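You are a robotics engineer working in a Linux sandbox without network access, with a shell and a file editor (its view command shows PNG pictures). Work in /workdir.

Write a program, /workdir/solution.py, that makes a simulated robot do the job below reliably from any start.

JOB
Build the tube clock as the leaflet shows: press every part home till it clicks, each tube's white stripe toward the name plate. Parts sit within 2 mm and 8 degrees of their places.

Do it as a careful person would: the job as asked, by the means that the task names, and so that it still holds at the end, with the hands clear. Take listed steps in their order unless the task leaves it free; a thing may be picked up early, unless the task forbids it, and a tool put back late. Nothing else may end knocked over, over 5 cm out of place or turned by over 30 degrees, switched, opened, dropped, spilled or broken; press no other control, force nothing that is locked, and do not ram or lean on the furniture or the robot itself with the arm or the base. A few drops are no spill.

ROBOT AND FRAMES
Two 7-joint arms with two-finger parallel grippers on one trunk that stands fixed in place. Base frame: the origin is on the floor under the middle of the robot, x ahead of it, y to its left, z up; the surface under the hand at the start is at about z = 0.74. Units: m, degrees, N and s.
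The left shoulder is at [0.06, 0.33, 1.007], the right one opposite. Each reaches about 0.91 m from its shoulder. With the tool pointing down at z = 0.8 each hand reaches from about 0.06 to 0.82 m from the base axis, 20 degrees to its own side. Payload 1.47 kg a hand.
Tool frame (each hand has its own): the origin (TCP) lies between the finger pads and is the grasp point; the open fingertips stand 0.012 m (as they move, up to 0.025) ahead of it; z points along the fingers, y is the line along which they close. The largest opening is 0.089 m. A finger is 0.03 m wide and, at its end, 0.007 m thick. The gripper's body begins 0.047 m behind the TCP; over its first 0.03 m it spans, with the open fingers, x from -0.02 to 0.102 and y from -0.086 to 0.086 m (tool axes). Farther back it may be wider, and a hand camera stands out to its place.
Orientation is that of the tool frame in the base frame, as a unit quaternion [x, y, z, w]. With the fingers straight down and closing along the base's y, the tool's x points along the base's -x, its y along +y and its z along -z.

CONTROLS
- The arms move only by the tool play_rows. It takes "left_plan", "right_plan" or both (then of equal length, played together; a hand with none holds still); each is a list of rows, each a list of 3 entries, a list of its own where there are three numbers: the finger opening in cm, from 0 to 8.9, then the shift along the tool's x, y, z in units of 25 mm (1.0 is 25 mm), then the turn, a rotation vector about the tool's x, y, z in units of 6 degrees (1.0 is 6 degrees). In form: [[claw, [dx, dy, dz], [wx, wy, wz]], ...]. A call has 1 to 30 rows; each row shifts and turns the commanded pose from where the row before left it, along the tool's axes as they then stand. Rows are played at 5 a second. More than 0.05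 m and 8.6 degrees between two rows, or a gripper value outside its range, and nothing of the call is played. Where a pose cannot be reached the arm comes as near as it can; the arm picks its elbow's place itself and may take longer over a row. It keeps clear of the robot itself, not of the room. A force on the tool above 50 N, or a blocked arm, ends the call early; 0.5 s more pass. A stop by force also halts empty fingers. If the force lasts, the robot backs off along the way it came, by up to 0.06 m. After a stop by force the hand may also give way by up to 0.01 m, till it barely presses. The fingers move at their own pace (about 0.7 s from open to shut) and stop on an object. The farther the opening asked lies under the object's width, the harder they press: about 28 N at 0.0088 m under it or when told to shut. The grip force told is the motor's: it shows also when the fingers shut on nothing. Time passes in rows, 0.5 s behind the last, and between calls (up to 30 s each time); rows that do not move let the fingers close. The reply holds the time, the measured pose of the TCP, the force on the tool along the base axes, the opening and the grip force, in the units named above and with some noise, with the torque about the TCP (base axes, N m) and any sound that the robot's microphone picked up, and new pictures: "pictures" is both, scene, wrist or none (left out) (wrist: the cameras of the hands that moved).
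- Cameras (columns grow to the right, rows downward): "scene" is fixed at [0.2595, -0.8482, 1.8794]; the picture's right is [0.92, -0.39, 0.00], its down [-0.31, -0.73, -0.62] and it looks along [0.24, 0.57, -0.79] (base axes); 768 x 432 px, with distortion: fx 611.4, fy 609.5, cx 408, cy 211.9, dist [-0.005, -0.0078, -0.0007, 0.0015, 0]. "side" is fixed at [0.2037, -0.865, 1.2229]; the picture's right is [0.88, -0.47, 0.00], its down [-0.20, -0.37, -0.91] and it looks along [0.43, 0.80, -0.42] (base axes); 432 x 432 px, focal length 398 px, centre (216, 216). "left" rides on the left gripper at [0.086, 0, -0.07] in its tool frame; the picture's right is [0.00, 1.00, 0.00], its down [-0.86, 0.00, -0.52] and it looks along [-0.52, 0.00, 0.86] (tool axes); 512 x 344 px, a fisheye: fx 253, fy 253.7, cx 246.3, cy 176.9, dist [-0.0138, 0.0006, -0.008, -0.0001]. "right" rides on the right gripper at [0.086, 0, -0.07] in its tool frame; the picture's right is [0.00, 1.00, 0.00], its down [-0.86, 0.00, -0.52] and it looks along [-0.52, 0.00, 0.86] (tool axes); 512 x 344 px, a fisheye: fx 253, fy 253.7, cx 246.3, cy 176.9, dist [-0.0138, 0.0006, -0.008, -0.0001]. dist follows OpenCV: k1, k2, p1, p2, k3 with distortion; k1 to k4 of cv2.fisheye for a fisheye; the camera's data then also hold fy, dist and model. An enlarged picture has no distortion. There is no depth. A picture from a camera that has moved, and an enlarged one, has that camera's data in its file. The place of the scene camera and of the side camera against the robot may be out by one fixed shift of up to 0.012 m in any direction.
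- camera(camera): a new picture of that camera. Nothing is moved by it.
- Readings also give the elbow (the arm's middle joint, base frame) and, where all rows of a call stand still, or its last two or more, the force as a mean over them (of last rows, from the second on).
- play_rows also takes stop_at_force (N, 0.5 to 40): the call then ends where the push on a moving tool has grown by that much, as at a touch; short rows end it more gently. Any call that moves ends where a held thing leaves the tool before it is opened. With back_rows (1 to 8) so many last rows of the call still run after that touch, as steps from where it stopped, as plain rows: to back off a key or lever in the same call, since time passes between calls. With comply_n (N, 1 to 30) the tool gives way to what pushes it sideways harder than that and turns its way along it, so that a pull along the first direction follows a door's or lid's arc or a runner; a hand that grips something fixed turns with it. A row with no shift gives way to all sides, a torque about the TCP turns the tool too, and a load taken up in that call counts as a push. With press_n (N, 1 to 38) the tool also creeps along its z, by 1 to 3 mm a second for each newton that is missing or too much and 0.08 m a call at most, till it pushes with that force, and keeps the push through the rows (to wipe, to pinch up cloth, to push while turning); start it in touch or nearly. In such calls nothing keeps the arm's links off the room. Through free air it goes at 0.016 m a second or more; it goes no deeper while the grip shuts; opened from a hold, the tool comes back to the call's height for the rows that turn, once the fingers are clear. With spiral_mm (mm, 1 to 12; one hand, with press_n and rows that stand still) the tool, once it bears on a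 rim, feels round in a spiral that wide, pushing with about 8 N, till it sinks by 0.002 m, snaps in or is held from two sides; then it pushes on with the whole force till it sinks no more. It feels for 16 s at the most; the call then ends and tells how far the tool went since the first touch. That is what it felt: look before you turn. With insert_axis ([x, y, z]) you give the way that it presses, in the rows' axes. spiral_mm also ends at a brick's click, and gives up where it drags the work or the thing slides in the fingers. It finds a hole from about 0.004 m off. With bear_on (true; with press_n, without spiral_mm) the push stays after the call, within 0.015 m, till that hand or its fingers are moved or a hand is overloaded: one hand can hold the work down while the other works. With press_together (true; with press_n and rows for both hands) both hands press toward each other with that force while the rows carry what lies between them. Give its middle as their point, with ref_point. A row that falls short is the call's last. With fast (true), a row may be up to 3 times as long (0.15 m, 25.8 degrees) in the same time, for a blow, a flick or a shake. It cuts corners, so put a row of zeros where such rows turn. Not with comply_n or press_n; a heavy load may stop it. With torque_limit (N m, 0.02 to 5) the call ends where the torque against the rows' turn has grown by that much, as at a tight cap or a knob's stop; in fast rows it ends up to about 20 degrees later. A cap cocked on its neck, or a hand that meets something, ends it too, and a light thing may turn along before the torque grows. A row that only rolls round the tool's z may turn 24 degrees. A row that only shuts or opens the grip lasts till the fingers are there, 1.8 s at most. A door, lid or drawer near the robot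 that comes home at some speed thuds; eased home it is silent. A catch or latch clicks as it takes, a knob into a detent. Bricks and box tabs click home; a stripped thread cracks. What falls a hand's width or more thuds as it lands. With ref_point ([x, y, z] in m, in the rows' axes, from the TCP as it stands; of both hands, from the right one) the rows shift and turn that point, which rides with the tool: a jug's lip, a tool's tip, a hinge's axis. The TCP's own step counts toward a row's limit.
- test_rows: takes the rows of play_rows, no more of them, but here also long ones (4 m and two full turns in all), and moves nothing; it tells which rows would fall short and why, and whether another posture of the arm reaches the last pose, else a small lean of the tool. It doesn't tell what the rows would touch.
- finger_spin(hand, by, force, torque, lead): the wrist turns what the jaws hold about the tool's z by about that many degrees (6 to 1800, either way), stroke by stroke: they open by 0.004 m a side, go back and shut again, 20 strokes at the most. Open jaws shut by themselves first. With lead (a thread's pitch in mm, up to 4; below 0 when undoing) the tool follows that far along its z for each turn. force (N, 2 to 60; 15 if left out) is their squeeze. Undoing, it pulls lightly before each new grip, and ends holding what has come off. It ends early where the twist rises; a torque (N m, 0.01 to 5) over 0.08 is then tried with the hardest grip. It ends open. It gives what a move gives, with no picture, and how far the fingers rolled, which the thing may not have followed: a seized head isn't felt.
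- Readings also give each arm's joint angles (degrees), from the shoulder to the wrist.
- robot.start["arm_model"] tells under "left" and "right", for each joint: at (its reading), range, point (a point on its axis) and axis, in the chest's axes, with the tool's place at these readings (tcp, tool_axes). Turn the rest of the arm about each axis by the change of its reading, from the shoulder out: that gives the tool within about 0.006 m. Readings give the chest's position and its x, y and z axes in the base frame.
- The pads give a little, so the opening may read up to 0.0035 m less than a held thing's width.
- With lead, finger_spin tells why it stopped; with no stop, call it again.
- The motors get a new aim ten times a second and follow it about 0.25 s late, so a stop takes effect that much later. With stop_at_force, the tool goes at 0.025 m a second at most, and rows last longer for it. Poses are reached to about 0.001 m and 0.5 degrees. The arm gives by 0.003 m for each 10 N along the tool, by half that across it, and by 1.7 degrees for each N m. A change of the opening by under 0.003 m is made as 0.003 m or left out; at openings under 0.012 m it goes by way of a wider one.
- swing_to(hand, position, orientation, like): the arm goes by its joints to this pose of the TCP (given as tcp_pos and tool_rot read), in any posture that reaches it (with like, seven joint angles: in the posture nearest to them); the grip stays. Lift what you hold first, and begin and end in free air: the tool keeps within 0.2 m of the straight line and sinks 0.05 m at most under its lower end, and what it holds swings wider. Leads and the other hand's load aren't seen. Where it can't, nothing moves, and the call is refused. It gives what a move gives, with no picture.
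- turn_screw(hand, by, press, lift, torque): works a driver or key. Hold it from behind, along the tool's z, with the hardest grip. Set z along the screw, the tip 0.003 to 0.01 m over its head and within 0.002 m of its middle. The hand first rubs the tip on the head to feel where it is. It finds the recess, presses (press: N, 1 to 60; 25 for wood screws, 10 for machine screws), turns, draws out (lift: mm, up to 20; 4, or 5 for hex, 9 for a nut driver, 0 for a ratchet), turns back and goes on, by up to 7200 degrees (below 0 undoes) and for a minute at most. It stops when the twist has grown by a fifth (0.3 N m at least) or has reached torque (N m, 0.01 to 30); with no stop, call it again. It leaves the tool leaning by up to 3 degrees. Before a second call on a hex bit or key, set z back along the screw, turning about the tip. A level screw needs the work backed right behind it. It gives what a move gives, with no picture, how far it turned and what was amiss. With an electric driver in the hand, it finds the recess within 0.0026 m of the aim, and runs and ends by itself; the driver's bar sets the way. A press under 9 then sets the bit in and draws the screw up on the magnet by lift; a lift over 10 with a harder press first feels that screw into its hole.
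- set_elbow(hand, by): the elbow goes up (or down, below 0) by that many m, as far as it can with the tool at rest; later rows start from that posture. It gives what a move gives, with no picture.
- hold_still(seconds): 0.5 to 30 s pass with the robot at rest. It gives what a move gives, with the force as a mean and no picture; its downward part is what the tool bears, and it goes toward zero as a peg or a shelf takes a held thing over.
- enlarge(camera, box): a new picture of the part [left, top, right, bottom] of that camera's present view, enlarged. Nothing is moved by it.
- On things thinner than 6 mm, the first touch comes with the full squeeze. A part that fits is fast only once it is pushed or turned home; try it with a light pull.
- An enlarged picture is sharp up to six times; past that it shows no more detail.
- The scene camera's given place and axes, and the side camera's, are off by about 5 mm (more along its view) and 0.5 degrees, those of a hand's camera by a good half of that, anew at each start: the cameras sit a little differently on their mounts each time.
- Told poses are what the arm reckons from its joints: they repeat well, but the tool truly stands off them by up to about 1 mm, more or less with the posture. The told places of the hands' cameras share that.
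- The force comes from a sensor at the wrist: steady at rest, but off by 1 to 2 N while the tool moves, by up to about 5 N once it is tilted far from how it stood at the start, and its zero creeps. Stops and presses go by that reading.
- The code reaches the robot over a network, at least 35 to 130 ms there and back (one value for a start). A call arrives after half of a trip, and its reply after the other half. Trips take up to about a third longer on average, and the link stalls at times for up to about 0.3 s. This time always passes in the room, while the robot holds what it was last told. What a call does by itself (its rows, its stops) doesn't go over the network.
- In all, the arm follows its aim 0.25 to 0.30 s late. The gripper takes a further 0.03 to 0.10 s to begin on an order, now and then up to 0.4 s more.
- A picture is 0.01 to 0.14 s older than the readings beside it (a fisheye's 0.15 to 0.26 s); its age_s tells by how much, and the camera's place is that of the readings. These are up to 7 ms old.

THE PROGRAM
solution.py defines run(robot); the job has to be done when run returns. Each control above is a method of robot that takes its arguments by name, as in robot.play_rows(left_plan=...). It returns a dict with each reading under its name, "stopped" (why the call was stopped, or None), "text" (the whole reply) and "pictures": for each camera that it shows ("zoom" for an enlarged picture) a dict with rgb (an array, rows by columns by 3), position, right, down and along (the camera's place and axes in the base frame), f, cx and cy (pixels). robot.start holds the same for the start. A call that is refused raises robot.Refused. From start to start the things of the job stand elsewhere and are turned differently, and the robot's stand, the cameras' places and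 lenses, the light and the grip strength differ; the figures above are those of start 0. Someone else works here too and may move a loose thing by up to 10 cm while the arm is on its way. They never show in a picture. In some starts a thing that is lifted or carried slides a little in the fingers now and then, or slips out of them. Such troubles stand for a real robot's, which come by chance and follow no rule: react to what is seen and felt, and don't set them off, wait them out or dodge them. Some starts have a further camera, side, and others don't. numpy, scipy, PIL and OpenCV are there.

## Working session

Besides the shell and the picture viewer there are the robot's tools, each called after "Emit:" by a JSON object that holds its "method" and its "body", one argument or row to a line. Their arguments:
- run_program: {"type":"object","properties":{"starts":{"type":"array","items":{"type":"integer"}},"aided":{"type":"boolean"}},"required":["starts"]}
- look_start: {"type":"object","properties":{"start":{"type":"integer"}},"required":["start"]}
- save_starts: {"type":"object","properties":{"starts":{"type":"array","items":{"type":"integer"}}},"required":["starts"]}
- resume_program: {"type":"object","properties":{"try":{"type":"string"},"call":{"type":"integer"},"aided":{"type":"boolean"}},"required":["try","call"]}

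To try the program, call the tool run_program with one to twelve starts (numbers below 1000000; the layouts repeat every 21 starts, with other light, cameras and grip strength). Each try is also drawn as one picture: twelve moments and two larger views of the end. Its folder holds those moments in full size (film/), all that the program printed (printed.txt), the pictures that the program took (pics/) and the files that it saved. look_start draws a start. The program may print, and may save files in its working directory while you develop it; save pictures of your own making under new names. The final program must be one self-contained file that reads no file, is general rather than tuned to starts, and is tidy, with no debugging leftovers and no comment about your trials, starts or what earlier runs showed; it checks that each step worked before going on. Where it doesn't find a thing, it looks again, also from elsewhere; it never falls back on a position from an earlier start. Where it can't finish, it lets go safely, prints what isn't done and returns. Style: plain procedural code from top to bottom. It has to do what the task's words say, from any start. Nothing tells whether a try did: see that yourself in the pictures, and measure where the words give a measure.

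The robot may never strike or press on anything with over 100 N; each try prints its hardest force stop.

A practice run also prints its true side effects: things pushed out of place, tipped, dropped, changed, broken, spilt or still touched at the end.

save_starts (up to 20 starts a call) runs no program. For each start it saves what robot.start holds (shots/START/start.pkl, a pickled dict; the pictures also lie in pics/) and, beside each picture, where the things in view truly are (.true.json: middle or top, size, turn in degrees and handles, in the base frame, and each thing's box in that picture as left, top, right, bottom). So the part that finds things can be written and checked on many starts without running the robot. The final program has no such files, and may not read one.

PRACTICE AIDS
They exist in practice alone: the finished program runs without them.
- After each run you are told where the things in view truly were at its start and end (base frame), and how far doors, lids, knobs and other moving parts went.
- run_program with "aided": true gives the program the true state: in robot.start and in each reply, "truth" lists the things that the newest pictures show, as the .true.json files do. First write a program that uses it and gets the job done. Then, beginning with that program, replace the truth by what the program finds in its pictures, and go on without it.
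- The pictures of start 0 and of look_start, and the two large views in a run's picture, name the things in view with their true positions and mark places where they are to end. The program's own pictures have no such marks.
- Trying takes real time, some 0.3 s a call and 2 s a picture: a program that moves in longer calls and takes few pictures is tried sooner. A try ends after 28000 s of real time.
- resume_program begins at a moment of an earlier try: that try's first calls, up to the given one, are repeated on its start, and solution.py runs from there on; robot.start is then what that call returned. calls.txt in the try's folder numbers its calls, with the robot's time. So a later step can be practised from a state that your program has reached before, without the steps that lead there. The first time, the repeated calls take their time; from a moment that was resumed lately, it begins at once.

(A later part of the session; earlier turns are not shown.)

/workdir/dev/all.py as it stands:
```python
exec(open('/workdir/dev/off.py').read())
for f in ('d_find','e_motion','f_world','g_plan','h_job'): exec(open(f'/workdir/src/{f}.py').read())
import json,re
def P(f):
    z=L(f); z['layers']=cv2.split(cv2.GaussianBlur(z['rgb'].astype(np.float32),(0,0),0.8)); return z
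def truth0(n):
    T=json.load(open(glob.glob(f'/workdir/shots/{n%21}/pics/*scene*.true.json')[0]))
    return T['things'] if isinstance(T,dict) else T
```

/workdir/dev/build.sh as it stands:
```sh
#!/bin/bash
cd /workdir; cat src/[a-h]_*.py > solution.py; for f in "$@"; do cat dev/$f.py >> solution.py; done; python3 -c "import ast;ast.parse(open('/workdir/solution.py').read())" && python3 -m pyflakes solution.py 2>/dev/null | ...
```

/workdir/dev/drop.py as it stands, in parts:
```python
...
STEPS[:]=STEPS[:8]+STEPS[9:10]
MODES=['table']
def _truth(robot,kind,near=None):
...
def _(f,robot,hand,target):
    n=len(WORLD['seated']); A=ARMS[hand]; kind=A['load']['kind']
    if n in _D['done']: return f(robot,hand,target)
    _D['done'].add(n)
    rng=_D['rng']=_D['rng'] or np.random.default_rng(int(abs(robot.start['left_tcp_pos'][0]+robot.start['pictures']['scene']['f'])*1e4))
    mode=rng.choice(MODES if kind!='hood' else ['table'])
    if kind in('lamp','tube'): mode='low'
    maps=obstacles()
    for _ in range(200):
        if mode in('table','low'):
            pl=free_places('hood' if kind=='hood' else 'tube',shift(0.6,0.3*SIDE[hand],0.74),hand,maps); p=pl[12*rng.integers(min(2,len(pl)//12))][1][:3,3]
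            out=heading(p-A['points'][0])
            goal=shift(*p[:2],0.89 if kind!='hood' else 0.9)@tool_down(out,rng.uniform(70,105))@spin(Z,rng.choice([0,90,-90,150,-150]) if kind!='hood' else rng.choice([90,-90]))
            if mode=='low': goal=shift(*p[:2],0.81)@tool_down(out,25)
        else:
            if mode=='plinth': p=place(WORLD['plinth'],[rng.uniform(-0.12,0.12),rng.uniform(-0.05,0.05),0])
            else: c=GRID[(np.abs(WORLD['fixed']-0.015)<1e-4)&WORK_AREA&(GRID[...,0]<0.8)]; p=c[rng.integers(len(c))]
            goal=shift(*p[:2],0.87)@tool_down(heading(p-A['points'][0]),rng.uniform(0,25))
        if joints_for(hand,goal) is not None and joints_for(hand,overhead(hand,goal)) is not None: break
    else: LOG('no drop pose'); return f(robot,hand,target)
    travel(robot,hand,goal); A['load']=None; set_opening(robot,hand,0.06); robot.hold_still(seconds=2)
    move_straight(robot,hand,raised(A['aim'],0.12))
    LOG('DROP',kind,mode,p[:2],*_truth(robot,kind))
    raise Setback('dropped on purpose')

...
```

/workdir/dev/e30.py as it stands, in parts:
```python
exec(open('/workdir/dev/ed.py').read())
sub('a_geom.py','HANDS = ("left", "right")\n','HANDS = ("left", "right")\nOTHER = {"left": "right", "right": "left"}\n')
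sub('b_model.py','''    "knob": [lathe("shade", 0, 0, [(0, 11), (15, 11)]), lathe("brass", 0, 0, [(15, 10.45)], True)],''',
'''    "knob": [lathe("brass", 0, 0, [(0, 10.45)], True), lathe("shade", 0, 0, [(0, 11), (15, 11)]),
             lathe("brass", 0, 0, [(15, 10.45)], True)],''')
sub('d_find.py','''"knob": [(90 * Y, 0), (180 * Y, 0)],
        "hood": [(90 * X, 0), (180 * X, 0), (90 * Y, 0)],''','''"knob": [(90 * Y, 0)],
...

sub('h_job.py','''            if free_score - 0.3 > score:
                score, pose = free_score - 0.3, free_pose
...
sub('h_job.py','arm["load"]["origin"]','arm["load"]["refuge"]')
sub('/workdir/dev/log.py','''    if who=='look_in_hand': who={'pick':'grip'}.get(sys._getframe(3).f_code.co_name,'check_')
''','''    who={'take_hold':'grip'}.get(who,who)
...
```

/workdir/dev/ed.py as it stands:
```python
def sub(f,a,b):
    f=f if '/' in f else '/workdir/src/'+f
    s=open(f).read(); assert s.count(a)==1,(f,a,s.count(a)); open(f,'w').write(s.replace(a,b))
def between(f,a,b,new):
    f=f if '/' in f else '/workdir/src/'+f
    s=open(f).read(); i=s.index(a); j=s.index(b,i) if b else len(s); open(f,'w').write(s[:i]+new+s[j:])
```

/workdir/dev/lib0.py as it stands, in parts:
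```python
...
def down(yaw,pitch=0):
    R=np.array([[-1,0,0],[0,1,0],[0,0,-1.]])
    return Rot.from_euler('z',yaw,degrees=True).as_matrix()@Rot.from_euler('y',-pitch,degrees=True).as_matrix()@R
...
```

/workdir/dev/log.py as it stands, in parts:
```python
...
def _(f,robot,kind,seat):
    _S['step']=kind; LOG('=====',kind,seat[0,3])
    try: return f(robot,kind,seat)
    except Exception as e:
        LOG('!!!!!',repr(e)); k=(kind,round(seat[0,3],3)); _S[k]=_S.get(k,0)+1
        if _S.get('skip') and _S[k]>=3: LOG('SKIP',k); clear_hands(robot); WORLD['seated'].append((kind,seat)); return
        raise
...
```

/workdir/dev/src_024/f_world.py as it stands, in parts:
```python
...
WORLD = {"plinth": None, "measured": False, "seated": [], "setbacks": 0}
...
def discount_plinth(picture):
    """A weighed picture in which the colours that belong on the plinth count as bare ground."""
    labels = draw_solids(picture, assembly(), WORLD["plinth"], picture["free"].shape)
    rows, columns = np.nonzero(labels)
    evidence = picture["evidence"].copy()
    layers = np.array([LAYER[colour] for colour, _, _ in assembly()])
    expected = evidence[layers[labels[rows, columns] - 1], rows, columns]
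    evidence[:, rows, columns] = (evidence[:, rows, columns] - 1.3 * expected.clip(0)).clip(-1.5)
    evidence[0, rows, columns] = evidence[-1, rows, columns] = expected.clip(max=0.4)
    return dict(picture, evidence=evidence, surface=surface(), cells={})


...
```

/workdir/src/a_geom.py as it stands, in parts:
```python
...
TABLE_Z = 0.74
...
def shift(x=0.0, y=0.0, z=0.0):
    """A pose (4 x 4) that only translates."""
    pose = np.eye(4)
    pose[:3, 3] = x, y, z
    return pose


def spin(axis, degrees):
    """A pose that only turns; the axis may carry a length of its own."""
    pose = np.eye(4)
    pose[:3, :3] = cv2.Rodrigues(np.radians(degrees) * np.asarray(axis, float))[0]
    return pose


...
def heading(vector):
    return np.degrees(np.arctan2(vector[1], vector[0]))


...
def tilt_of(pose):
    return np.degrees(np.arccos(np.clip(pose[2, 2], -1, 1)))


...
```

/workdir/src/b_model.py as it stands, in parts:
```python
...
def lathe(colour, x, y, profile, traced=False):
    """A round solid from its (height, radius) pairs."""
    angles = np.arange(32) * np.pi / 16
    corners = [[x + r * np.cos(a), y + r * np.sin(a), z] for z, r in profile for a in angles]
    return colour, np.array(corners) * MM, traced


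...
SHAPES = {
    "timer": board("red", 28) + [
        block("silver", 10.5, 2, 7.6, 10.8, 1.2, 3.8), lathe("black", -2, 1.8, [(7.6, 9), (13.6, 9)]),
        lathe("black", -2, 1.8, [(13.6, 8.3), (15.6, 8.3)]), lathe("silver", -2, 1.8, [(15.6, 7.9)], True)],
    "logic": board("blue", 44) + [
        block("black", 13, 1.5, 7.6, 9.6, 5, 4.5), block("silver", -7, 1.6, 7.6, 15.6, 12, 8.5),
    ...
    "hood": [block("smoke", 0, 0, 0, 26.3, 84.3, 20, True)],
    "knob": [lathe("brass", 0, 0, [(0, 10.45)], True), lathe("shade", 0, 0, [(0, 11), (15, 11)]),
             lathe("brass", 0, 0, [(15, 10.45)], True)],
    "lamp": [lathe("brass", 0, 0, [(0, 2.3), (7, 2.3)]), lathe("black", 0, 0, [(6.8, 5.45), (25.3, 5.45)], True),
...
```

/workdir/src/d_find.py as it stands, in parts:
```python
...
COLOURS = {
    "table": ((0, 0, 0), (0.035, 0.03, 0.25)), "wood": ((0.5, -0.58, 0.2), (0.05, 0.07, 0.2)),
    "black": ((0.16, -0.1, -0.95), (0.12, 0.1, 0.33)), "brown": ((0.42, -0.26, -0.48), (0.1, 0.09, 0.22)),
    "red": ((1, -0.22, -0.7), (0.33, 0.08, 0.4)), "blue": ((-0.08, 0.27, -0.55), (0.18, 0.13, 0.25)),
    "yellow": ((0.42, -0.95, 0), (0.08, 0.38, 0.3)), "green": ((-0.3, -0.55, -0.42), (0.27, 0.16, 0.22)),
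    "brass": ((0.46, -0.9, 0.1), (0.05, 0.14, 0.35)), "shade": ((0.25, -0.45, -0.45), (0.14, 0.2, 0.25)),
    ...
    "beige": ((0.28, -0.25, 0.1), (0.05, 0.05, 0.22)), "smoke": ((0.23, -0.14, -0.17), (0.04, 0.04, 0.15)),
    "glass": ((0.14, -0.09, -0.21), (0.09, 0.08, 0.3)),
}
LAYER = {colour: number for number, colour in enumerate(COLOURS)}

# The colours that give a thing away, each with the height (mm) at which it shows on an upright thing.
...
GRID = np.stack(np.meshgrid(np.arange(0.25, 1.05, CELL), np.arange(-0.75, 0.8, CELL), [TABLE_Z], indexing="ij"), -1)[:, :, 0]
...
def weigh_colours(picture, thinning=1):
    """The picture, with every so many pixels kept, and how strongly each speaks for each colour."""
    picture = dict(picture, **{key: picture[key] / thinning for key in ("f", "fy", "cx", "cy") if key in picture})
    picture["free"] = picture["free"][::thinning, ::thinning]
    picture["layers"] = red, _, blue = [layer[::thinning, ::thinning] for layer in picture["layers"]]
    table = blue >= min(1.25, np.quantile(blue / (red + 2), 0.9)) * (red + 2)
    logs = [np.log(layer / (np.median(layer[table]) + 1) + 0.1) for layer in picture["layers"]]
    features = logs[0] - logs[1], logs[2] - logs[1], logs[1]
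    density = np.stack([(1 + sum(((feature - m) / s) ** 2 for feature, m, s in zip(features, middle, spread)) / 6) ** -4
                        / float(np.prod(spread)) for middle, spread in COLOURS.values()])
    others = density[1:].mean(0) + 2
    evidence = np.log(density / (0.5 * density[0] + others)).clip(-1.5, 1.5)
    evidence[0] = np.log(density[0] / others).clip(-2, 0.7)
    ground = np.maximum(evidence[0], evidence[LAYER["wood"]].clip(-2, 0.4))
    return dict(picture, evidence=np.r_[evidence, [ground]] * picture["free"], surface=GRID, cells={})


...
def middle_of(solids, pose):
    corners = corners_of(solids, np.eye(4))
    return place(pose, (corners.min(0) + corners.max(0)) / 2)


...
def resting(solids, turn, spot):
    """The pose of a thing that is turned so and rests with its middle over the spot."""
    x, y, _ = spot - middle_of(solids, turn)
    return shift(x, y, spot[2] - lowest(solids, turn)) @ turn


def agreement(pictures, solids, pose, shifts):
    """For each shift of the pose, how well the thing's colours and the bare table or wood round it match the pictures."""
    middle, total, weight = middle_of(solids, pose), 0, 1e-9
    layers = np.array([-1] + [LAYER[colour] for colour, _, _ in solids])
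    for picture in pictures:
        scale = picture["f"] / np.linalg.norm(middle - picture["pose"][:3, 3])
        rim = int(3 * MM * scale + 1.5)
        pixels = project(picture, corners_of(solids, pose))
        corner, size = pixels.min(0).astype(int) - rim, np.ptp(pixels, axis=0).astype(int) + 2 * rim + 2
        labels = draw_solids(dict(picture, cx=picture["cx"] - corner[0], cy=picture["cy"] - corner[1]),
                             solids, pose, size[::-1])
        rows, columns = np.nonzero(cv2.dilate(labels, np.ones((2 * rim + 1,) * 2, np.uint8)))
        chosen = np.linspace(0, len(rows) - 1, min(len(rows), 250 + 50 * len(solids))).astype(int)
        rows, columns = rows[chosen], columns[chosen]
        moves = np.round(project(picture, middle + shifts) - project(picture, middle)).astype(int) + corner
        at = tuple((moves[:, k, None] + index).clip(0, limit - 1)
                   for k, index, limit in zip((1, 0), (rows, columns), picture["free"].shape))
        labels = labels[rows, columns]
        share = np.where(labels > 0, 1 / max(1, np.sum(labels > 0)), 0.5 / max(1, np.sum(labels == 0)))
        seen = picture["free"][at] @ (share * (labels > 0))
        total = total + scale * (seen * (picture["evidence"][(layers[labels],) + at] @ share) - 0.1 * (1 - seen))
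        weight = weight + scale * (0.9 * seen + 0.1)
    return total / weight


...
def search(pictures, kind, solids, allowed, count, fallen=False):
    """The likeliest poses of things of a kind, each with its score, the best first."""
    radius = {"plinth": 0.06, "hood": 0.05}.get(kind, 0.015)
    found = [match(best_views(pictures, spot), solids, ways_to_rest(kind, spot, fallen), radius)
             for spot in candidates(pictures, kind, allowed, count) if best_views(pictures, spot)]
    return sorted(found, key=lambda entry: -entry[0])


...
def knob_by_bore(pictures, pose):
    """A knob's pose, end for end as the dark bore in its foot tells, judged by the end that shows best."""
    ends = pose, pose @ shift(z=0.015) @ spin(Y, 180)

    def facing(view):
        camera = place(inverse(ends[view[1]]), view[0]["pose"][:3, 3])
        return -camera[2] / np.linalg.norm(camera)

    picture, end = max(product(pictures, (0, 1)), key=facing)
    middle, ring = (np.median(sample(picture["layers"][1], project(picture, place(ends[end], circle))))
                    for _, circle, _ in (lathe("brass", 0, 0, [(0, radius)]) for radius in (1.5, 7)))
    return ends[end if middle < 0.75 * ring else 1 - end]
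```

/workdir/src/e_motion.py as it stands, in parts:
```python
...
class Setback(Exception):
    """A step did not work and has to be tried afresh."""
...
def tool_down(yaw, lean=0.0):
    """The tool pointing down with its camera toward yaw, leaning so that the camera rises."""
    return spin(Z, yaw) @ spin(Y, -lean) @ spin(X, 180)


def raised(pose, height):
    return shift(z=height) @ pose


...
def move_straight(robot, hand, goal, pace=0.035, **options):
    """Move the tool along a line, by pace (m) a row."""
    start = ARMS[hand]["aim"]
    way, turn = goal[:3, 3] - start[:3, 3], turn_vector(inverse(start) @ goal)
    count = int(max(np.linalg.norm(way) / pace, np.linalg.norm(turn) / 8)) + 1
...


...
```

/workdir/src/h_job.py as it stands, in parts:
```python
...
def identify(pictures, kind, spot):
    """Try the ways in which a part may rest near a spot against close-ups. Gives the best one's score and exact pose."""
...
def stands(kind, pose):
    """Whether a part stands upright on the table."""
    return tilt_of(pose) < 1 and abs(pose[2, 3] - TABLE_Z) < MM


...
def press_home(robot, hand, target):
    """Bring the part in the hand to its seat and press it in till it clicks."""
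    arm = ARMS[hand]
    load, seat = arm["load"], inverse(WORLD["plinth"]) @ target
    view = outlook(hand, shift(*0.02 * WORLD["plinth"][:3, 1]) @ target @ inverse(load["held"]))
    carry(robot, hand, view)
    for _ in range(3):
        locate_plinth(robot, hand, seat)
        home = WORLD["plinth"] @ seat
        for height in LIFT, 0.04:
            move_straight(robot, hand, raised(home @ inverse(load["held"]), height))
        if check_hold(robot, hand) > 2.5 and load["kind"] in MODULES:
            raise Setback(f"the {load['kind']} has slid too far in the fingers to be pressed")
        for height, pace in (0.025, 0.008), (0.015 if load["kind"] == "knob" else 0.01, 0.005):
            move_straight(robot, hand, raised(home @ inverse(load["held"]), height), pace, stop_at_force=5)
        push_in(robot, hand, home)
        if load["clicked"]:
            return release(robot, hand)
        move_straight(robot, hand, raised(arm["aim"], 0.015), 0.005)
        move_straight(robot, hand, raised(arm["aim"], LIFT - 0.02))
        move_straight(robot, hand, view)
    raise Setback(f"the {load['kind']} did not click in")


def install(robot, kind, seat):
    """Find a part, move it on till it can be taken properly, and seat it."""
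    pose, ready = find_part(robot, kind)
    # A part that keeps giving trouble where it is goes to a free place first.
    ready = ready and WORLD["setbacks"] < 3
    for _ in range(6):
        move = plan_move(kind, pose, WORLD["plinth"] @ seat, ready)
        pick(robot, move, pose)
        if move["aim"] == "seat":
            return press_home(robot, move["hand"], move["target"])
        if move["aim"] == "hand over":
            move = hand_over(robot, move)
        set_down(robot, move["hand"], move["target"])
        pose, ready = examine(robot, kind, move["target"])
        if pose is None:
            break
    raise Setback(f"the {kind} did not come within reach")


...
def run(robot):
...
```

View /workdir/v/b.png

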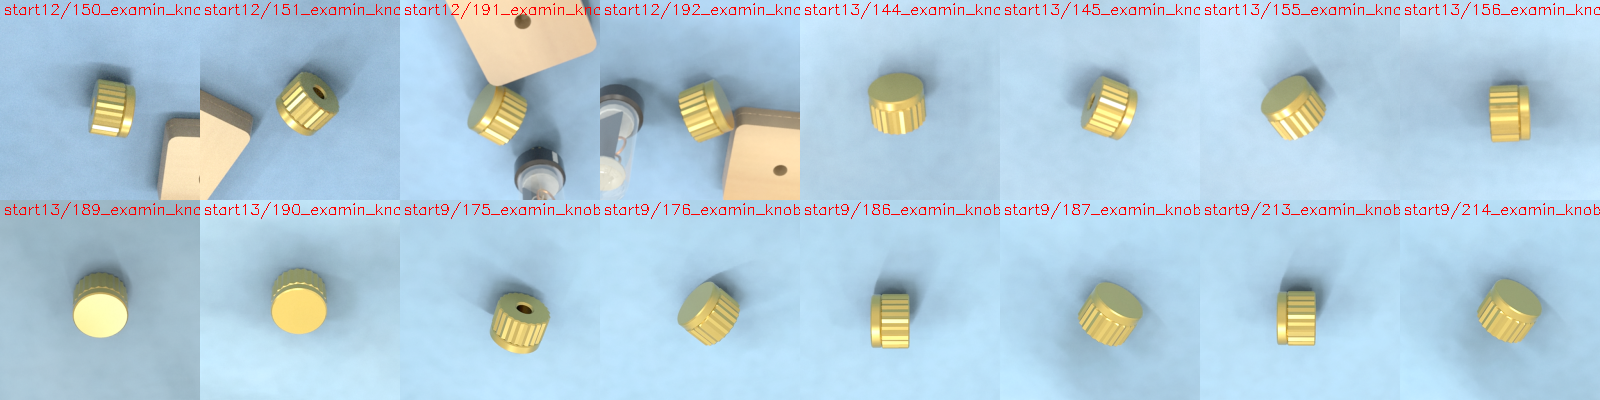

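View /workdir/v/a.png

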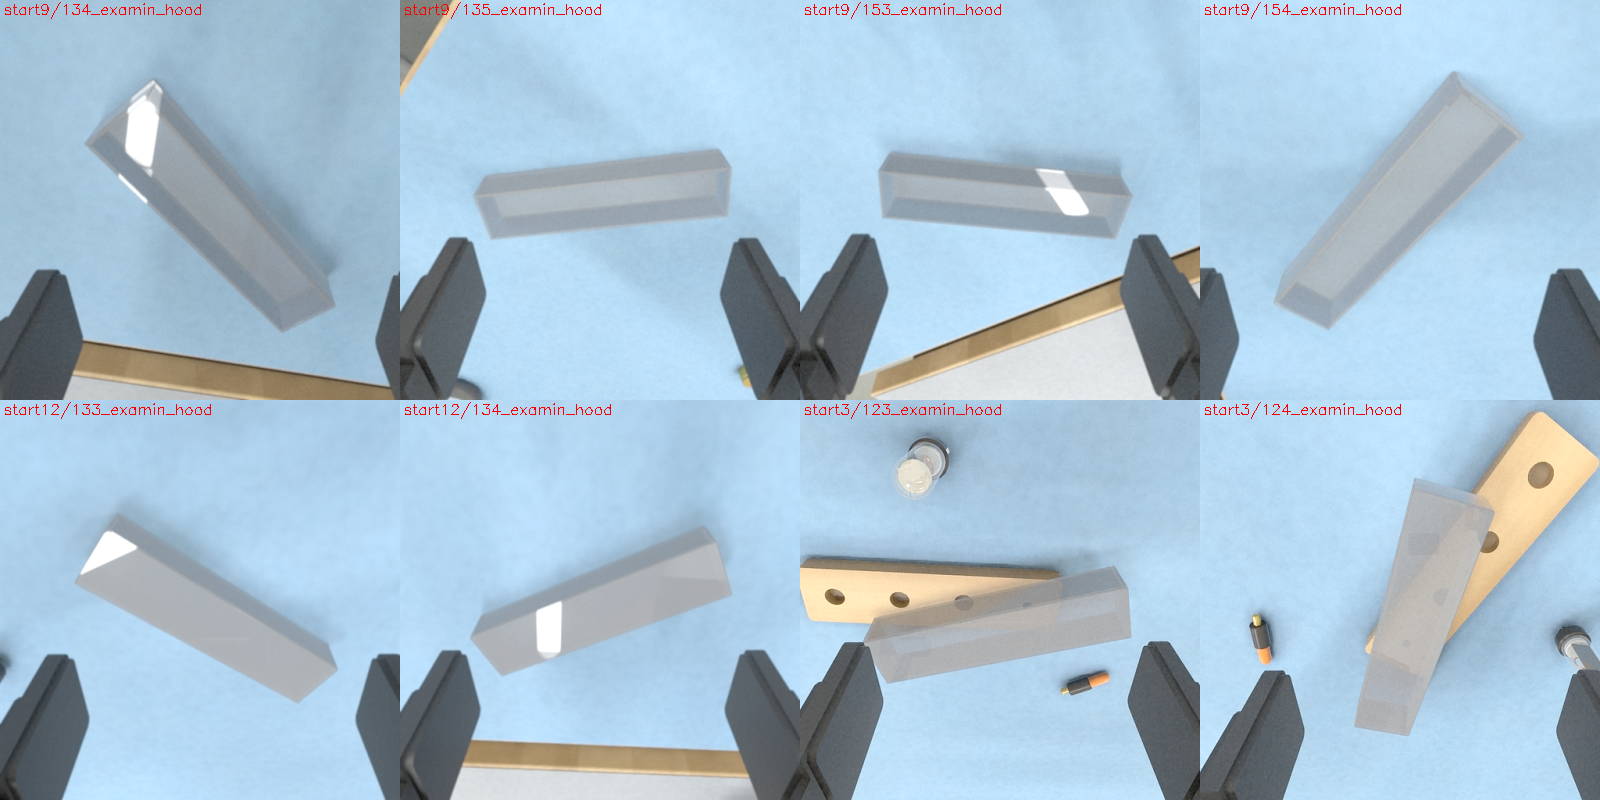

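```bash
cd /workdir; cat > dev/g2.py <<'E'
exec(open('/workdir/dev/all.py').read())
rows=[]
for f in sorted(glob.glob('runs/02[1-5]_start*/*examin_knob.pkl')):
    z=P(f); red,green,blue=z['layers']
    table=blue>=min(1.25,np.quantile(blue/(red+2),0.9))*(red+2)
    logs=[np.log(l/(np.median(l[table])+1)+0.1) for l in z['layers']]
    F=np.dstack([logs[0]-logs[1],logs[2]-logs[1],logs[1]])
    m=((F[...,1]<-0.3)&(F[...,0]<0.62)).astype(np.uint8); m=cv2.morphologyEx(m,cv2.MORPH_OPEN,np.ones((5,5),np.uint8))
    n,lab,st,c=cv2.connectedComponentsWithStats(m); H,W=m.shape
    k=[i for i in range(1,n) if 2500<st[i,4]<40000 and np.hypot(*(c[i]-[W/2,H/2]))<W*0.25]
    if not k: continue
    mm=cv2.erode((lab==k[0]).astype(np.uint8),np.ones((5,5),np.uint8))>0
    w=weigh_colours(z); e=np.maximum(w['evidence'][LAYER['brass']],w['evidence'][LAYER['shade']])[mm]
    bad=F[mm][e<0.3]
    rows.append((e.mean(),f[5:-16],len(bad)/mm.sum(),np.median(bad,0) if len(bad) else 0))
for r in sorted(rows,key=lambda r:r[0])[:12]: print('%.2f %s %.2f'%r[:3],r[3])
print(len(rows),np.median([r[0] for r in rows]))
E
python3 dev/g2.py
```

```text
-0.76 025_start9/189 0.87 [-0.44 -0.76 -0.23]
-0.41 025_start9/212 0.65 [-0.34 -0.6  -0.2 ]
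-0.13 025_start13/189 0.65 [ 0.25 -0.61  0.56]
1.30 025_start12/150 0.07 [ 0.29 -0.49  0.89]
1.32 025_start13/155 0.07 [ 0.28 -0.55  0.53]
1.41 025_start12/151 0.02 [ 0.42 -0.55 -1.59]
1.41 025_start9/186 0.03 [ 0.3  -0.68  0.59]
1.42 025_start9/213 0.02 [ 0.3  -0.68  0.56]
1.43 025_start9/175 0.02 [ 0.49 -0.52 -1.7 ]
1.44 025_start12/192 0.00 [ 0.58 -1.22 -0.16]
1.46 025_start13/144 0.01 [ 0.31 -0.64  0.64]
1.47 025_start13/145 0.01 [ 0.3  -0.56  0.54]
72 1.4934115
```

```bash
cd /workdir; python3 - <<'E'
exec(open('/workdir/dev/ed.py').read())
sub('b_model.py','''    "knob": [lathe("brass", 0, 0, [(0, 10.45)], True), lathe("shade", 0, 0, [(0, 11), (15, 11)]),
             lathe("brass", 0, 0, [(15, 10.45)], True)],''','''    "knob": [lathe("gold", 0, 0, [(0, 10.45)], True), lathe("gold", 0, 0, [(0, 11), (15, 11)]),
             lathe("gold", 0, 0, [(15, 10.45)], True)],''')
sub('d_find.py','''    "glass": ((0.14, -0.09, -0.21), (0.09, 0.08, 0.3)),
}
LAYER = {colour: number for number, colour in enumerate(COLOURS)}
''','''    "glass": ((0.14, -0.09, -0.21), (0.09, 0.08, 0.3)), "gleam": ((0.29, -0.62, 0.6), (0.05, 0.1, 0.2)),
}
# Two more layers of evidence follow these: for brass in any light, and for the table or a wooden rack.
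LAYER = {colour: number for number, colour in enumerate([*COLOURS, "gold", "ground"])}
''')
sub('d_find.py','''    ground = np.maximum(evidence[0], evidence[LAYER["wood"]].clip(-2, 0.4))
    return dict(picture, evidence=np.r_[evidence, [ground]] * picture["free"], surface=GRID, cells={})
''','''    gold = evidence[[LAYER["brass"], LAYER["shade"], LAYER["gleam"]]].max(0)
    ground = np.maximum(evidence[0], evidence[LAYER["wood"]].clip(-2, 0.4))
    return dict(picture, evidence=np.r_[evidence, [gold, ground]] * picture["free"], surface=GRID, cells={})
''')
sub('d_find.py','''np.array([-1] + [LAYER[colour]''','''np.array([LAYER["ground"]] + [LAYER[colour]''')
sub('f_world.py','''evidence[0, rows, columns] = evidence[-1, rows, columns]''','''evidence[LAYER["table"], rows, columns] = evidence[LAYER["ground"], rows, columns]''')
sub('d_find.py','lathe("brass", 0, 0, [(0, radius)])','lathe("gold", 0, 0, [(0, radius)])')
sub('h_job.py','''    raise Setback(f"the {load['kind']} did not click in")''','''    WORLD["misfit"] = load["kind"]
    raise Setback(f"the {load['kind']} did not click in")''')
sub('h_job.py','''    ready = ready and WORLD["setbacks"] < 3
''','''    ready = ready and WORLD["setbacks"] < 3
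    # Pictures hardly tell which way up the smoked hood is, so one that would not go on is taken to be upside down.
    if WORLD.pop("misfit", None) == "hood" and stands(kind, pose):
        pose, ready = resting(SHAPES[kind], pose @ spin(X, 180), pose[:3, 3]), False
''')
E
cat > dev/g3.py <<'E'
exec(open('/workdir/dev/all.py').read())
def go(run,ns,setb=1):
    Z_=[P(glob.glob(f'runs/{run}/{n:03d}_*.pkl')[0]) for n in ns]
    WORLD.update(plinth=Z_[0]['plinth'],seated=Z_[0]['seated'],setbacks=setb)
    log=open(f'runs/{run}/log.txt').read()
    m=re.search(r'ident \S+ #%d \[([^\]]*)\]'%ns[0],log); spot=np.array([float(v) for v in m.group(1).split()])/1000; spot[2]=TABLE_Z
    out='%s %s'%(run[4:],ns)
    for k in (1,2):
        s,p=identify(Z_[:k],'knob',spot); out+=' | %.2f %s tilt %.0f axis %.0f'%(s,(middle_of(SHAPES['knob'],p)*1000).round(),tilt_of(p),heading(p[:3,2]))
    print(out,flush=True)
L_=[('025_start12',(150,151)),('025_start12',(191,192)),('025_start13',(144,145)),('025_start13',(155,156)),('025_start13',(189,190)),('025_start9',(175,176)),('025_start9',(186,187)),('025_start9',(213,214)),('024_start3',(150,151)),('024_start9',(180,181)),('024_start3',(133,134)),('024_start13',(150,151))]
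for r,n in L_[int(sys.argv[1])::2]: go(r,n)
E
(python3 dev/g3.py 0 > /tmp/a.txt 2>&1 &  python3 dev/g3.py 1 > /tmp/b.txt 2>&1; wait); cat /tmp/a.txt /tmp/b.txt; cat dev/w1.py | head -30
```

```text
start12 (150, 151) | 1.39 [708. 352. 751.] tilt 90 axis 82 | 1.36 [707. 352. 751.] tilt 90 axis -96
start13 (144, 145) | 1.56 [ 741. -435.  747.] tilt 0 axis -18 | 1.32 [ 739. -434.  751.] tilt 90 axis 116
start13 (189, 190) | 1.64 [577. 285. 747.] tilt 0 axis -108 | 1.60 [577. 285. 747.] tilt 0 axis -112
start9 (186, 187) | 1.47 [421. 628. 751.] tilt 90 axis 28 | 1.50 [420. 629. 751.] tilt 90 axis -156
start3 (150, 151) | 1.49 [584. 495. 747.] tilt 180 axis 21 | 1.51 [583. 496. 747.] tilt 180 axis -25
start3 (133, 134) | 1.66 [ 662. -110.  747.] tilt 0 axis -154 | 1.65 [ 662. -110.  748.] tilt 0 axis -170
start12 (191, 192) | 1.45 [ 654. -400.  751.] tilt 90 axis 124 | 1.34 [ 654. -400.  751.] tilt 90 axis 125
start13 (155, 156) | 1.46 [ 741. -436.  751.] tilt 90 axis 99 | 1.45 [ 741. -436.  751.] tilt 90 axis 98
start9 (175, 176) | 1.45 [422. 625. 751.] tilt 90 axis -156 | 1.47 [421. 626. 751.] tilt 90 axis -155
start9 (213, 214) | 1.46 [422. 626. 751.] tilt 90 axis 24 | 1.48 [421. 626. 751.] tilt 90 axis -156
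start9 (180, 181) | 1.53 [685. 450. 747.] tilt 180 axis 15 | 1.48 [685. 450. 747.] tilt 180 axis 33
start13 (150, 151) | 1.61 [455. 239. 748.] tilt 0 axis -64 | 1.59 [455. 239. 748.] tilt 0 axis -124
exec(open('/workdir/dev/all.py').read())
COUNT={'hood':1,'timer':1,'logic':1,'buzzer':1,'power':1,'knob':2,'lamp':2,'tube':6}
def one(d):
    T=truth0(int(d.split('start')[1])); V=[weigh_colours(P(f)) for f in sorted(glob.glob(d+'/*wide.pkl'))[:8]]
    WORLD.update(plinth=L(sorted(glob.glob(d+'/*examin*'))[0])['plinth'],seated=[])
    V=[discount_plinth(v) for v in V]; out=d; t0=time.time()
    for kind,n in COUNT.items():
        s=''
        for sc,Q in search(V,kind,SHAPES[kind],WORK_AREA,n+5)[:n+2]:
            m=middle_of(SHAPES[kind],Q); t=min(T,key=lambda t:np.hypot(*(m[:2]-t['centre'][:2]))); dd=np.hypot(*(m[:2]-t['centre'][:2]))*1000
            s+=' %.2f%s%s'%(sc,'+' if KIND[t['name']]==kind and dd<15 else 'P' if m[2]>0.765 and kind!='tube' else KIND[t['name']][:2] if dd<25 else '?','t' if tilt_of(Q)>5 else '')
        out+=' |'+kind[:3]+s
    return out+' %.0fs'%(time.time()-t0)
from multiprocessing import Pool
for r in Pool(6).map(one,sys.argv[1:]): print(r)
```

```bash
cd /workdir; sed -i 's/Pool(6)/Pool(2)/' dev/w1.py; sed "s/^COUNT=.*/COUNT={'knob':2,'buzzer':1}/" dev/w1.py > /tmp/w1k.py; python3 /tmp/w1k.py runs/023_* runs/025_start3 runs/022* 2>&1 | cut -c6-; cat dev/w2.py
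```

```text
processing.pool.RemoteTraceback: 

back (most recent call last):
esult = (True, func(*args, **kwds))
               ~~~~^^^^^^^^^^^^^^^
eturn list(map(*args))
e "/tmp/w1k.py", line 5, in one
ORLD.update(plinth=L(sorted(glob.glob(d+'/*examin*'))[0])['plinth'],seated=[])
                     ~~~~~~~~~~~~~~~~~~~~~~~~~~~~~~~~^^^
Error: list index out of range


bove exception was the direct cause of the following exception:

back (most recent call last):
e "/tmp/w1k.py", line 15, in <module>
or r in Pool(2).map(one,sys.argv[1:]): print(r)
        ~~~~~~~~~~~^^^^^^^^^^^^^^^^^^
eturn self._map_async(func, iterable, mapstar, chunksize).get()
      ~~~~~~~~~~~~~~~~~~~~~~~~~~~~~~~~~~~~~~~~~~~~~~~~~~~~~~~^^
aise self._value
Error: list index out of range
exec(open('/workdir/dev/all.py').read())
KS=['timer','logic','buzzer','power','knob','lamp','tube']
def one(a):
    f,xy=a; z=P(f); WORLD.update(plinth=z['plinth'],seated=z['seated']); w=[weigh_close_up(z)]; out=f[9:-4].ljust(26)
    for k in KS:
        sc,Q=match(w,SHAPES[k],ways_to_rest(k,np.r_[xy,TABLE_Z]),0.015); out+=' %s %5.2f%s'%(k[:3],sc,'t' if tilt_of(Q)>5 else ' ')
    return out
jobs=[]
for d in sys.argv[1:]:
    seen=set()
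    for l in open(d+'/log.txt'):
        m=re.search(r'ident ([-\d.]+) #(\d+) \[ *([-\d.]+) +([-\d.]+)',l)
        if m and float(m[1])>0.3:
            f=glob.glob(d+'/%03d_*'%int(m[2]))[0]; k=f.split('_')[-1]
            if k not in seen and 'hood' not in k: seen.add(k); jobs.append((f,np.array([float(m[3]),float(m[4])])/1000))
from multiprocessing import Pool
for r in sorted(Pool(2).map(one,jobs),key=lambda r:r[:26].split('_')[-1].strip()): print(r)
```

```bash
cd /workdir; python3 /tmp/w1k.py runs/023_* runs/025_start3 2>&1 | cut -c6-; sed -i 's/ways_to_rest(k,np.r_\[xy,TABLE_Z\])/ways_to_rest(k,np.r_[xy,TABLE_Z],True)/' dev/w2.py; sed "s/^KS=.*/KS=['knob']/" dev/w2.py > /tmp/w2k.py; python3 /tmp/w2k.py runs/023_start1 runs/023_start4 runs/023_start7 | awk '{split($1,a,"_"); k=a[3]; r[k]=r[k]" "$3} END{for(k in r) print k, r[k]}'
```

```text
023_start1 |kno 0.90+ 0.86+ 0.86po 0.44bu |buz -0.27+ -0.62tu -0.63kn 3s
023_start12 |kno 0.98+ 0.89po 0.83+ 0.30bu |buz -0.47+ -0.53po -0.64kn 3s
023_start13 |kno 0.68+ 0.67+ 0.59bu 0.47po |buz -0.32+ -0.59kn -0.67kn 2s
023_start4 |kno 0.92+ 0.89+ 0.80po 0.32bu |buz -0.33+ -0.54tu -0.64tu 3s
023_start7 |kno 0.92+ 0.90po 0.88+ 0.21bu |buz -0.44+ -0.55po -0.61kn 3s
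023_start9 |kno 0.87+ 0.72+ 0.65po 0.58bu |buz 0.03+ -0.55kn -0.59tu 3s
025_start3 |kno 0.88po 0.87+ 0.86+ 0.25bu |buz -0.20+ -0.63kn -0.73tu 3s
logic  -1.33 -1.35 -1.25
power  -0.28 -0.65t -0.37
timer  -1.28 -1.26 -1.18
tube  -0.99 -0.93 -0.91
knob  1.64 1.66 1.71
lamp  -1.08 -1.10 -1.13
buzzer  0.13t -0.42 -0.10t
```

```bash
cd /workdir; python3 - <<'E'
exec(open('/workdir/dev/ed.py').read())
sub('/workdir/dev/drop.py',"MODES=['table']","MODES=['plinth','plinth','plinth','rack']")
sub('/workdir/dev/drop.py',"    mode=rng.choice(MODES if kind!='hood' else ['table'])\n    if kind in('lamp','tube'): mode='low'\n","    mode=rng.choice(MODES)\n")
sub('/workdir/dev/drop.py',"goal=shift(*p[:2],0.87)@tool_down(heading(p-A['points'][0]),rng.uniform(0,25))","goal=shift(*p[:2],0.87+0.03*(kind=='tube'))@tool_down(heading(p-A['points'][0])+rng.uniform(-90,90),rng.uniform(0,8))")
sub('/workdir/dev/drop.py',"    move_straight(robot,hand,raised(A['aim'],0.12))\n","    move_straight(robot,hand,raised(A['aim'],0.08)); robot.hold_still(seconds=2)\n")
sub('/workdir/dev/log.py',"_S[k]>=3","_S[k]>=5")
E
dev/build.sh log skip judge drop
```

```text
1609 solution.py
```

Emit:
{"method": "run_program", "body": {
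  "starts": [3,7,12,13],
  "aided": true
}}

```text
start 3: the program ran to its end; ended at 4141 s after 2428 calls; force stops 0; side effects: none; picture: runs/026_start3/film.png
truly, at the start (base frame, m): clock plinth middle [0.464, 0.061, 0.76], turned -125.0 degrees; logic module middle [0.623, 0.422, 0.748], turned 106.0 degrees; timer module middle [0.474, 0.383, 0.748], turned 118.0 degrees; power module middle [0.443, 0.269, 0.75], turned -169.0 degrees; buzzer module middle [0.488, 0.329, 0.749], turned -84.0 degrees; smoked hood middle [0.505, -0.244, 0.753], turned 151.0 degrees; brass knob middle [0.801, 0.314, 0.748], turned -5.0 degrees; brass knob middle [0.663, -0.11, 0.748], turned 58.0 degrees; dot lamp middle [0.722, -0.016, 0.762], turned 143.0 degrees; dot lamp middle [0.6, -0.338, 0.762], turned -160.0 degrees; glow tube middle [0.673, 0.145, 0.771], turned -161.0 degrees; glow tube middle [0.735, 0.295, 0.771], turned -27.0 degrees; glow tube middle [0.59, 0.287, 0.771], turned -48.0 degrees; glow tube middle [0.65, 0.03, 0.771], turned 125.0 degrees; glow tube middle [0.656, -0.025, 0.771], turned 108.0 degrees; glow tube middle [0.77, -0.253, 0.771], turned 24.0 degrees
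truly, at the end (base frame, m): clock plinth middle [0.464, 0.061, 0.76], turned -125.0 degrees; logic module middle [0.401, -0.023, 0.772], turned -135.0 degrees; timer module middle [0.491, 0.055, 0.772], turned -125.0 degrees; power module middle [0.52, 0.077, 0.773], turned -128.0 degrees; buzzer module middle [0.392, -0.084, 0.749], turned -101.0 degrees; smoked hood middle [0.564, 0.492, 0.753], turned 0.0 degrees; brass knob middle [0.472, 0.099, 0.775], turned -65.0 degrees; brass knob middle [0.547, 0.135, 0.777], turned -19.0 degrees; dot lamp middle [0.722, -0.016, 0.762], turned 143.0 degrees; dot lamp middle [0.6, -0.338, 0.762], turned -160.0 degrees; glow tube middle [0.673, 0.145, 0.771], turned -161.0 degrees; glow tube middle [0.735, 0.295, 0.771], turned -27.0 degrees; glow tube middle [0.576, 0.322, 0.75], turned 105.0 degrees; glow tube middle [0.65, 0.03, 0.771], turned 125.0 degrees; glow tube middle [0.656, -0.025, 0.771], turned 108.0 degrees; glow tube middle [0.77, -0.253, 0.771], turned 24.0 degrees
Setback: dropped on purpose
Setback: dropped on purpose
Setback: no logic is where it was seen
Setback: no logic is where it was seen
Setback: no logic is where it was seen
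Setback: dropped on purpose
Setback: no buzzer is where it was seen
Setback: there is no way to take the buzzer
Setback: there is no way to take the buzzer
Setback: dropped on purpose
Setback: no power is where it was seen
Setback: there is no way to take the power
Setback: no power is where it was seen
Setback: dropped on purpose
Setback: the hood did not click in
Setback: the hood did not click in
Setback: the hood did not click in
Setback: dropped on purpose
Setback: the plinth could not be measured
Setback: the plinth could not be measured
Setback: the plinth could not be measured
Setback: the plinth could not be measured
Setback: there is no way to take the knob
Setback: the plinth could not be measured
Setback: the plinth could not be measured
Setback: dropped on purpose
Setback: the plinth could not be measured
Setback: there is no way to take the knob
Setback: the plinth could not be measured
Setback: the plinth could not be measured
Not done: knob, lamp, tube

start 7: the program ran to its end; ended at 3092 s after 1712 calls; force stops 0; side effects: none; picture: runs/026_start7/film.png
truly, at the start (base frame, m): clock plinth middle [0.46, -0.014, 0.76], turned 15.0 degrees; logic module middle [0.462, 0.22, 0.748], turned 63.0 degrees; timer module middle [0.783, 0.263, 0.748], turned -90.0 degrees; power module middle [0.43, -0.14, 0.75], turned 141.0 degrees; buzzer module middle [0.607, 0.33, 0.749], turned 46.0 degrees; smoked hood middle [0.708, -0.528, 0.753], turned -16.0 degrees; brass knob middle [0.791, 0.124, 0.748], turned 94.0 degrees; brass knob middle [0.762, 0.043, 0.748], turned 110.0 degrees; dot lamp middle [0.47, 0.287, 0.762], turned -165.0 degrees; dot lamp middle [0.675, -0.215, 0.762], turned 52.0 degrees; glow tube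 middle [0.525, 0.164, 0.771], turned -65.0 degrees; glow tube middle [0.691, -0.018, 0.771], turned 61.0 degrees; glow tube middle [0.779, 0.347, 0.771], turned 65.0 degrees; glow tube middle [0.475, -0.236, 0.771], turned 94.0 degrees; glow tube middle [0.597, -0.166, 0.771], turned 32.0 degrees; glow tube middle [0.554, -0.413, 0.771], turned 13.0 degrees
truly, at the end (base frame, m): clock plinth middle [0.459, -0.015, 0.76], turned 15.0 degrees; logic module middle [0.4, -0.004, 0.772], turned 16.0 degrees; timer module middle [0.67, 0.289, 0.752], turned -86.0 degrees; power module middle [0.397, -0.078, 0.775], turned 115.0 degrees; buzzer module middle [0.607, 0.33, 0.749], turned 46.0 degrees; smoked hood middle [0.452, 0.01, 0.777], turned 15.0 degrees; brass knob middle [0.348, -0.018, 0.777], turned 39.0 degrees; brass knob middle [0.556, 0.039, 0.777], turned 154.0 degrees; dot lamp middle [0.47, 0.287, 0.762], turned -165.0 degrees; dot lamp middle [0.424, -0.052, 0.786], turned -156.0 degrees; glow tube middle [0.525, 0.164, 0.771], turned -65.0 degrees; glow tube middle [0.691, -0.018, 0.771], turned 61.0 degrees; glow tube middle [0.368, -0.067, 0.795], turned 15.0 degrees; glow tube middle [0.475, -0.236, 0.771], turned 94.0 degrees; glow tube middle [0.597, -0.166, 0.771], turned 32.0 degrees; glow tube middle [0.554, -0.413, 0.771], turned 13.0 degrees
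Setback: the timer slipped
Setback: the left arm was held up: it fell short
Setback: there is no way to take the timer
Setback: there is no way to take the timer
Setback: there is no way to take the timer
Setback: dropped on purpose
Setback: the buzzer has moved
Setback: the buzzer has moved
Setback: there is no way to take the buzzer
Setback: the fingers did not get the buzzer
Setback: dropped on purpose
Setback: no power is where it was seen
Setback: there is no way to take the power
Setback: there is no way to take the power
Setback: dropped on purpose
Setback: the hood has moved
Setback: the hood did not click in
Setback: dropped on purpose
Setback: no knob is where it was seen
Setback: dropped on purpose
Setback: dropped on purpose
Setback: dropped on purpose
The clock is built.

start 12: the program ran to its end; ended at 3178 s after 1725 calls; force stops 0; side effects: none; picture: runs/026_start12/film.png
truly, at the start (base frame, m): clock plinth middle [0.53, -0.056, 0.76], turned -85.0 degrees; logic module middle [0.739, -0.067, 0.748], turned -45.0 degrees; timer module middle [0.585, 0.328, 0.748], turned -174.0 degrees; power module middle [0.418, 0.126, 0.75], turned -154.0 degrees; buzzer module middle [0.558, 0.279, 0.749], turned 160.0 degrees; smoked hood middle [0.506, -0.411, 0.753], turned 170.0 degrees; brass knob middle [0.56, -0.316, 0.748], turned -178.0 degrees; brass knob middle [0.732, 0.116, 0.748], turned 116.0 degrees; dot lamp middle [0.553, 0.423, 0.762], turned 133.0 degrees; dot lamp middle [0.439, -0.306, 0.762], turned 44.0 degrees; glow tube middle [0.863, 0.34, 0.771], turned -134.0 degrees; glow tube middle [0.509, 0.163, 0.771], turned 77.0 degrees; glow tube middle [0.827, 0.199, 0.771], turned 118.0 degrees;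 glow tube middle [0.749, -0.393, 0.771], turned -29.0 degrees; glow tube middle [0.674, 0.042, 0.771], turned 75.0 degrees; glow tube middle [0.659, -0.436, 0.771], turned 123.0 degrees
truly, at the end (base frame, m): clock plinth middle [0.529, -0.056, 0.76], turned -85.0 degrees; logic module middle [0.55, 0.0, 0.772], turned -84.0 degrees; timer module middle [0.554, -0.044, 0.772], turned -85.0 degrees; power module middle [0.527, -0.056, 0.773], turned -14.0 degrees; buzzer module middle [0.454, 0.017, 0.75], turned -124.0 degrees; smoked hood middle [0.711, -0.241, 0.764], turned 143.0 degrees; brass knob middle [0.597, 0.004, 0.751], turned -46.0 degrees; brass knob middle [0.534, -0.204, 0.751], turned -68.0 degrees; dot lamp middle [0.64, 0.221, 0.752], turned -57.0 degrees; dot lamp middle [0.439, -0.306, 0.762], turned 44.0 degrees; glow tube middle [0.863, 0.34, 0.771], turned -134.0 degrees; glow tube middle [0.509, 0.163, 0.771], turned 77.0 degrees; glow tube middle [0.827, 0.199, 0.771], turned 118.0 degrees; glow tube middle [0.749, -0.393, 0.771], turned -29.0 degrees; glow tube middle [0.493, 0.042, 0.795], turned -85.0 degrees; glow tube middle [0.659, -0.436, 0.771], turned 123.0 degrees
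Setback: dropped on purpose
Setback: dropped on purpose
Setback: the logic has moved
Setback: dropped on purpose
Setback: there is no way to take the buzzer
Setback: there is no way to take the buzzer
Setback: there is no way to take the buzzer
Setback: dropped on purpose
Setback: no power is where it was seen
Setback: no power is where it was seen
Setback: no power is where it was seen
Setback: dropped on purpose
Setback: there is no way to take the hood
Setback: there is no way to take the hood
Setback: there is no way to take the hood
Setback: dropped on purpose
Setback: there is no way to take the knob
Setback: there is no way to take the knob
Setback: there is no way to take the knob
Setback: no knob is where it was seen
Setback: dropped on purpose
Setback: there is no way to take the knob
Setback: there is no way to take the knob
Setback: dropped on purpose
Setback: there is no way to take the lamp
Setback: there is no way to take the lamp
Setback: there is no way to take the lamp
Setback: dropped on purpose
The clock is built.

start 13: the program ran to its end; ended at 3130 s after 1788 calls; force stops 0; side effects: none; picture: runs/026_start13/film.png
truly, at the start (base frame, m): clock plinth middle [0.448, 0.057, 0.76], turned -61.0 degrees; logic module middle [0.477, 0.373, 0.748], turned 68.0 degrees; timer module middle [0.511, 0.524, 0.748], turned 7.0 degrees; power module middle [0.746, 0.419, 0.75], turned -27.0 degrees; buzzer module middle [0.732, 0.142, 0.749], turned -10.0 degrees; smoked hood middle [0.583, -0.205, 0.753], turned -79.0 degrees; brass knob middle [0.751, -0.259, 0.748], turned -160.0 degrees; brass knob middle [0.455, 0.238, 0.748], turned 168.0 degrees; dot lamp middle [0.747, 0.184, 0.762], turned -128.0 degrees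; dot lamp middle [0.462, -0.266, 0.762], turned 106.0 degrees; glow tube middle [0.633, 0.193, 0.771], turned -82.0 degrees; glow tube middle [0.638, 0.498, 0.771], turned -72.0 degrees; glow tube middle [0.684, 0.162, 0.771], turned 36.0 degrees; glow tube middle [0.76, -0.051, 0.771], turned -34.0 degrees; glow tube middle [0.592, 0.186, 0.771], turned -4.0 degrees; glow tube middle [0.516, -0.118, 0.771], turned 59.0 degrees
truly, at the end (base frame, m): clock plinth middle [0.447, 0.058, 0.76], turned -61.0 degrees; logic module middle [0.449, 0.204, 0.748], turned -45.0 degrees; timer module middle [0.71, 0.412, 0.75], turned 44.0 degrees; power module middle [0.484, 0.044, 0.773], turned -60.0 degrees; buzzer module middle [0.502, 0.013, 0.772], turned -61.0 degrees; smoked hood middle [0.47, 0.07, 0.777], turned 119.0 degrees; brass knob middle [0.522, -0.024, 0.777], turned 145.0 degrees; brass knob middle [0.417, 0.165, 0.777], turned -180.0 degrees; dot lamp middle [0.679, 0.343, 0.758], turned -20.0 degrees; dot lamp middle [0.462, -0.266, 0.762], turned 106.0 degrees; glow tube middle [0.633, 0.193, 0.771], turned -82.0 degrees; glow tube middle [0.638, 0.498, 0.771], turned -72.0 degrees; glow tube middle [0.374, 0.133, 0.795], turned -60.0 degrees; glow tube middle [0.76, -0.051, 0.771], turned -34.0 degrees; glow tube middle [0.592, 0.186, 0.771], turned -4.0 degrees; glow tube middle [0.516, -0.118, 0.771], turned 59.0 degrees
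Setback: dropped on purpose
Setback: there is no way to take the timer
Setback: there is no way to take the timer
Setback: there is no way to take the timer
Setback: dropped on purpose
Setback: there is no way to take the logic
Setback: there is no way to take the logic
Setback: there is no way to take the logic
Setback: dropped on purpose
Setback: the fingers met something at the power
Setback: the fingers met something at the power
Setback: dropped on purpose
Setback: dropped on purpose
Setback: the hood did not click in
Setback: dropped on purpose
Setback: there is no way to take the knob
Setback: the knob slipped
Setback: the knob has moved
Setback: dropped on purpose
Setback: no lamp is where it was seen
Setback: no lamp is where it was seen
Setback: no lamp is where it was seen
Setback: dropped on purpose
The clock is built.
```

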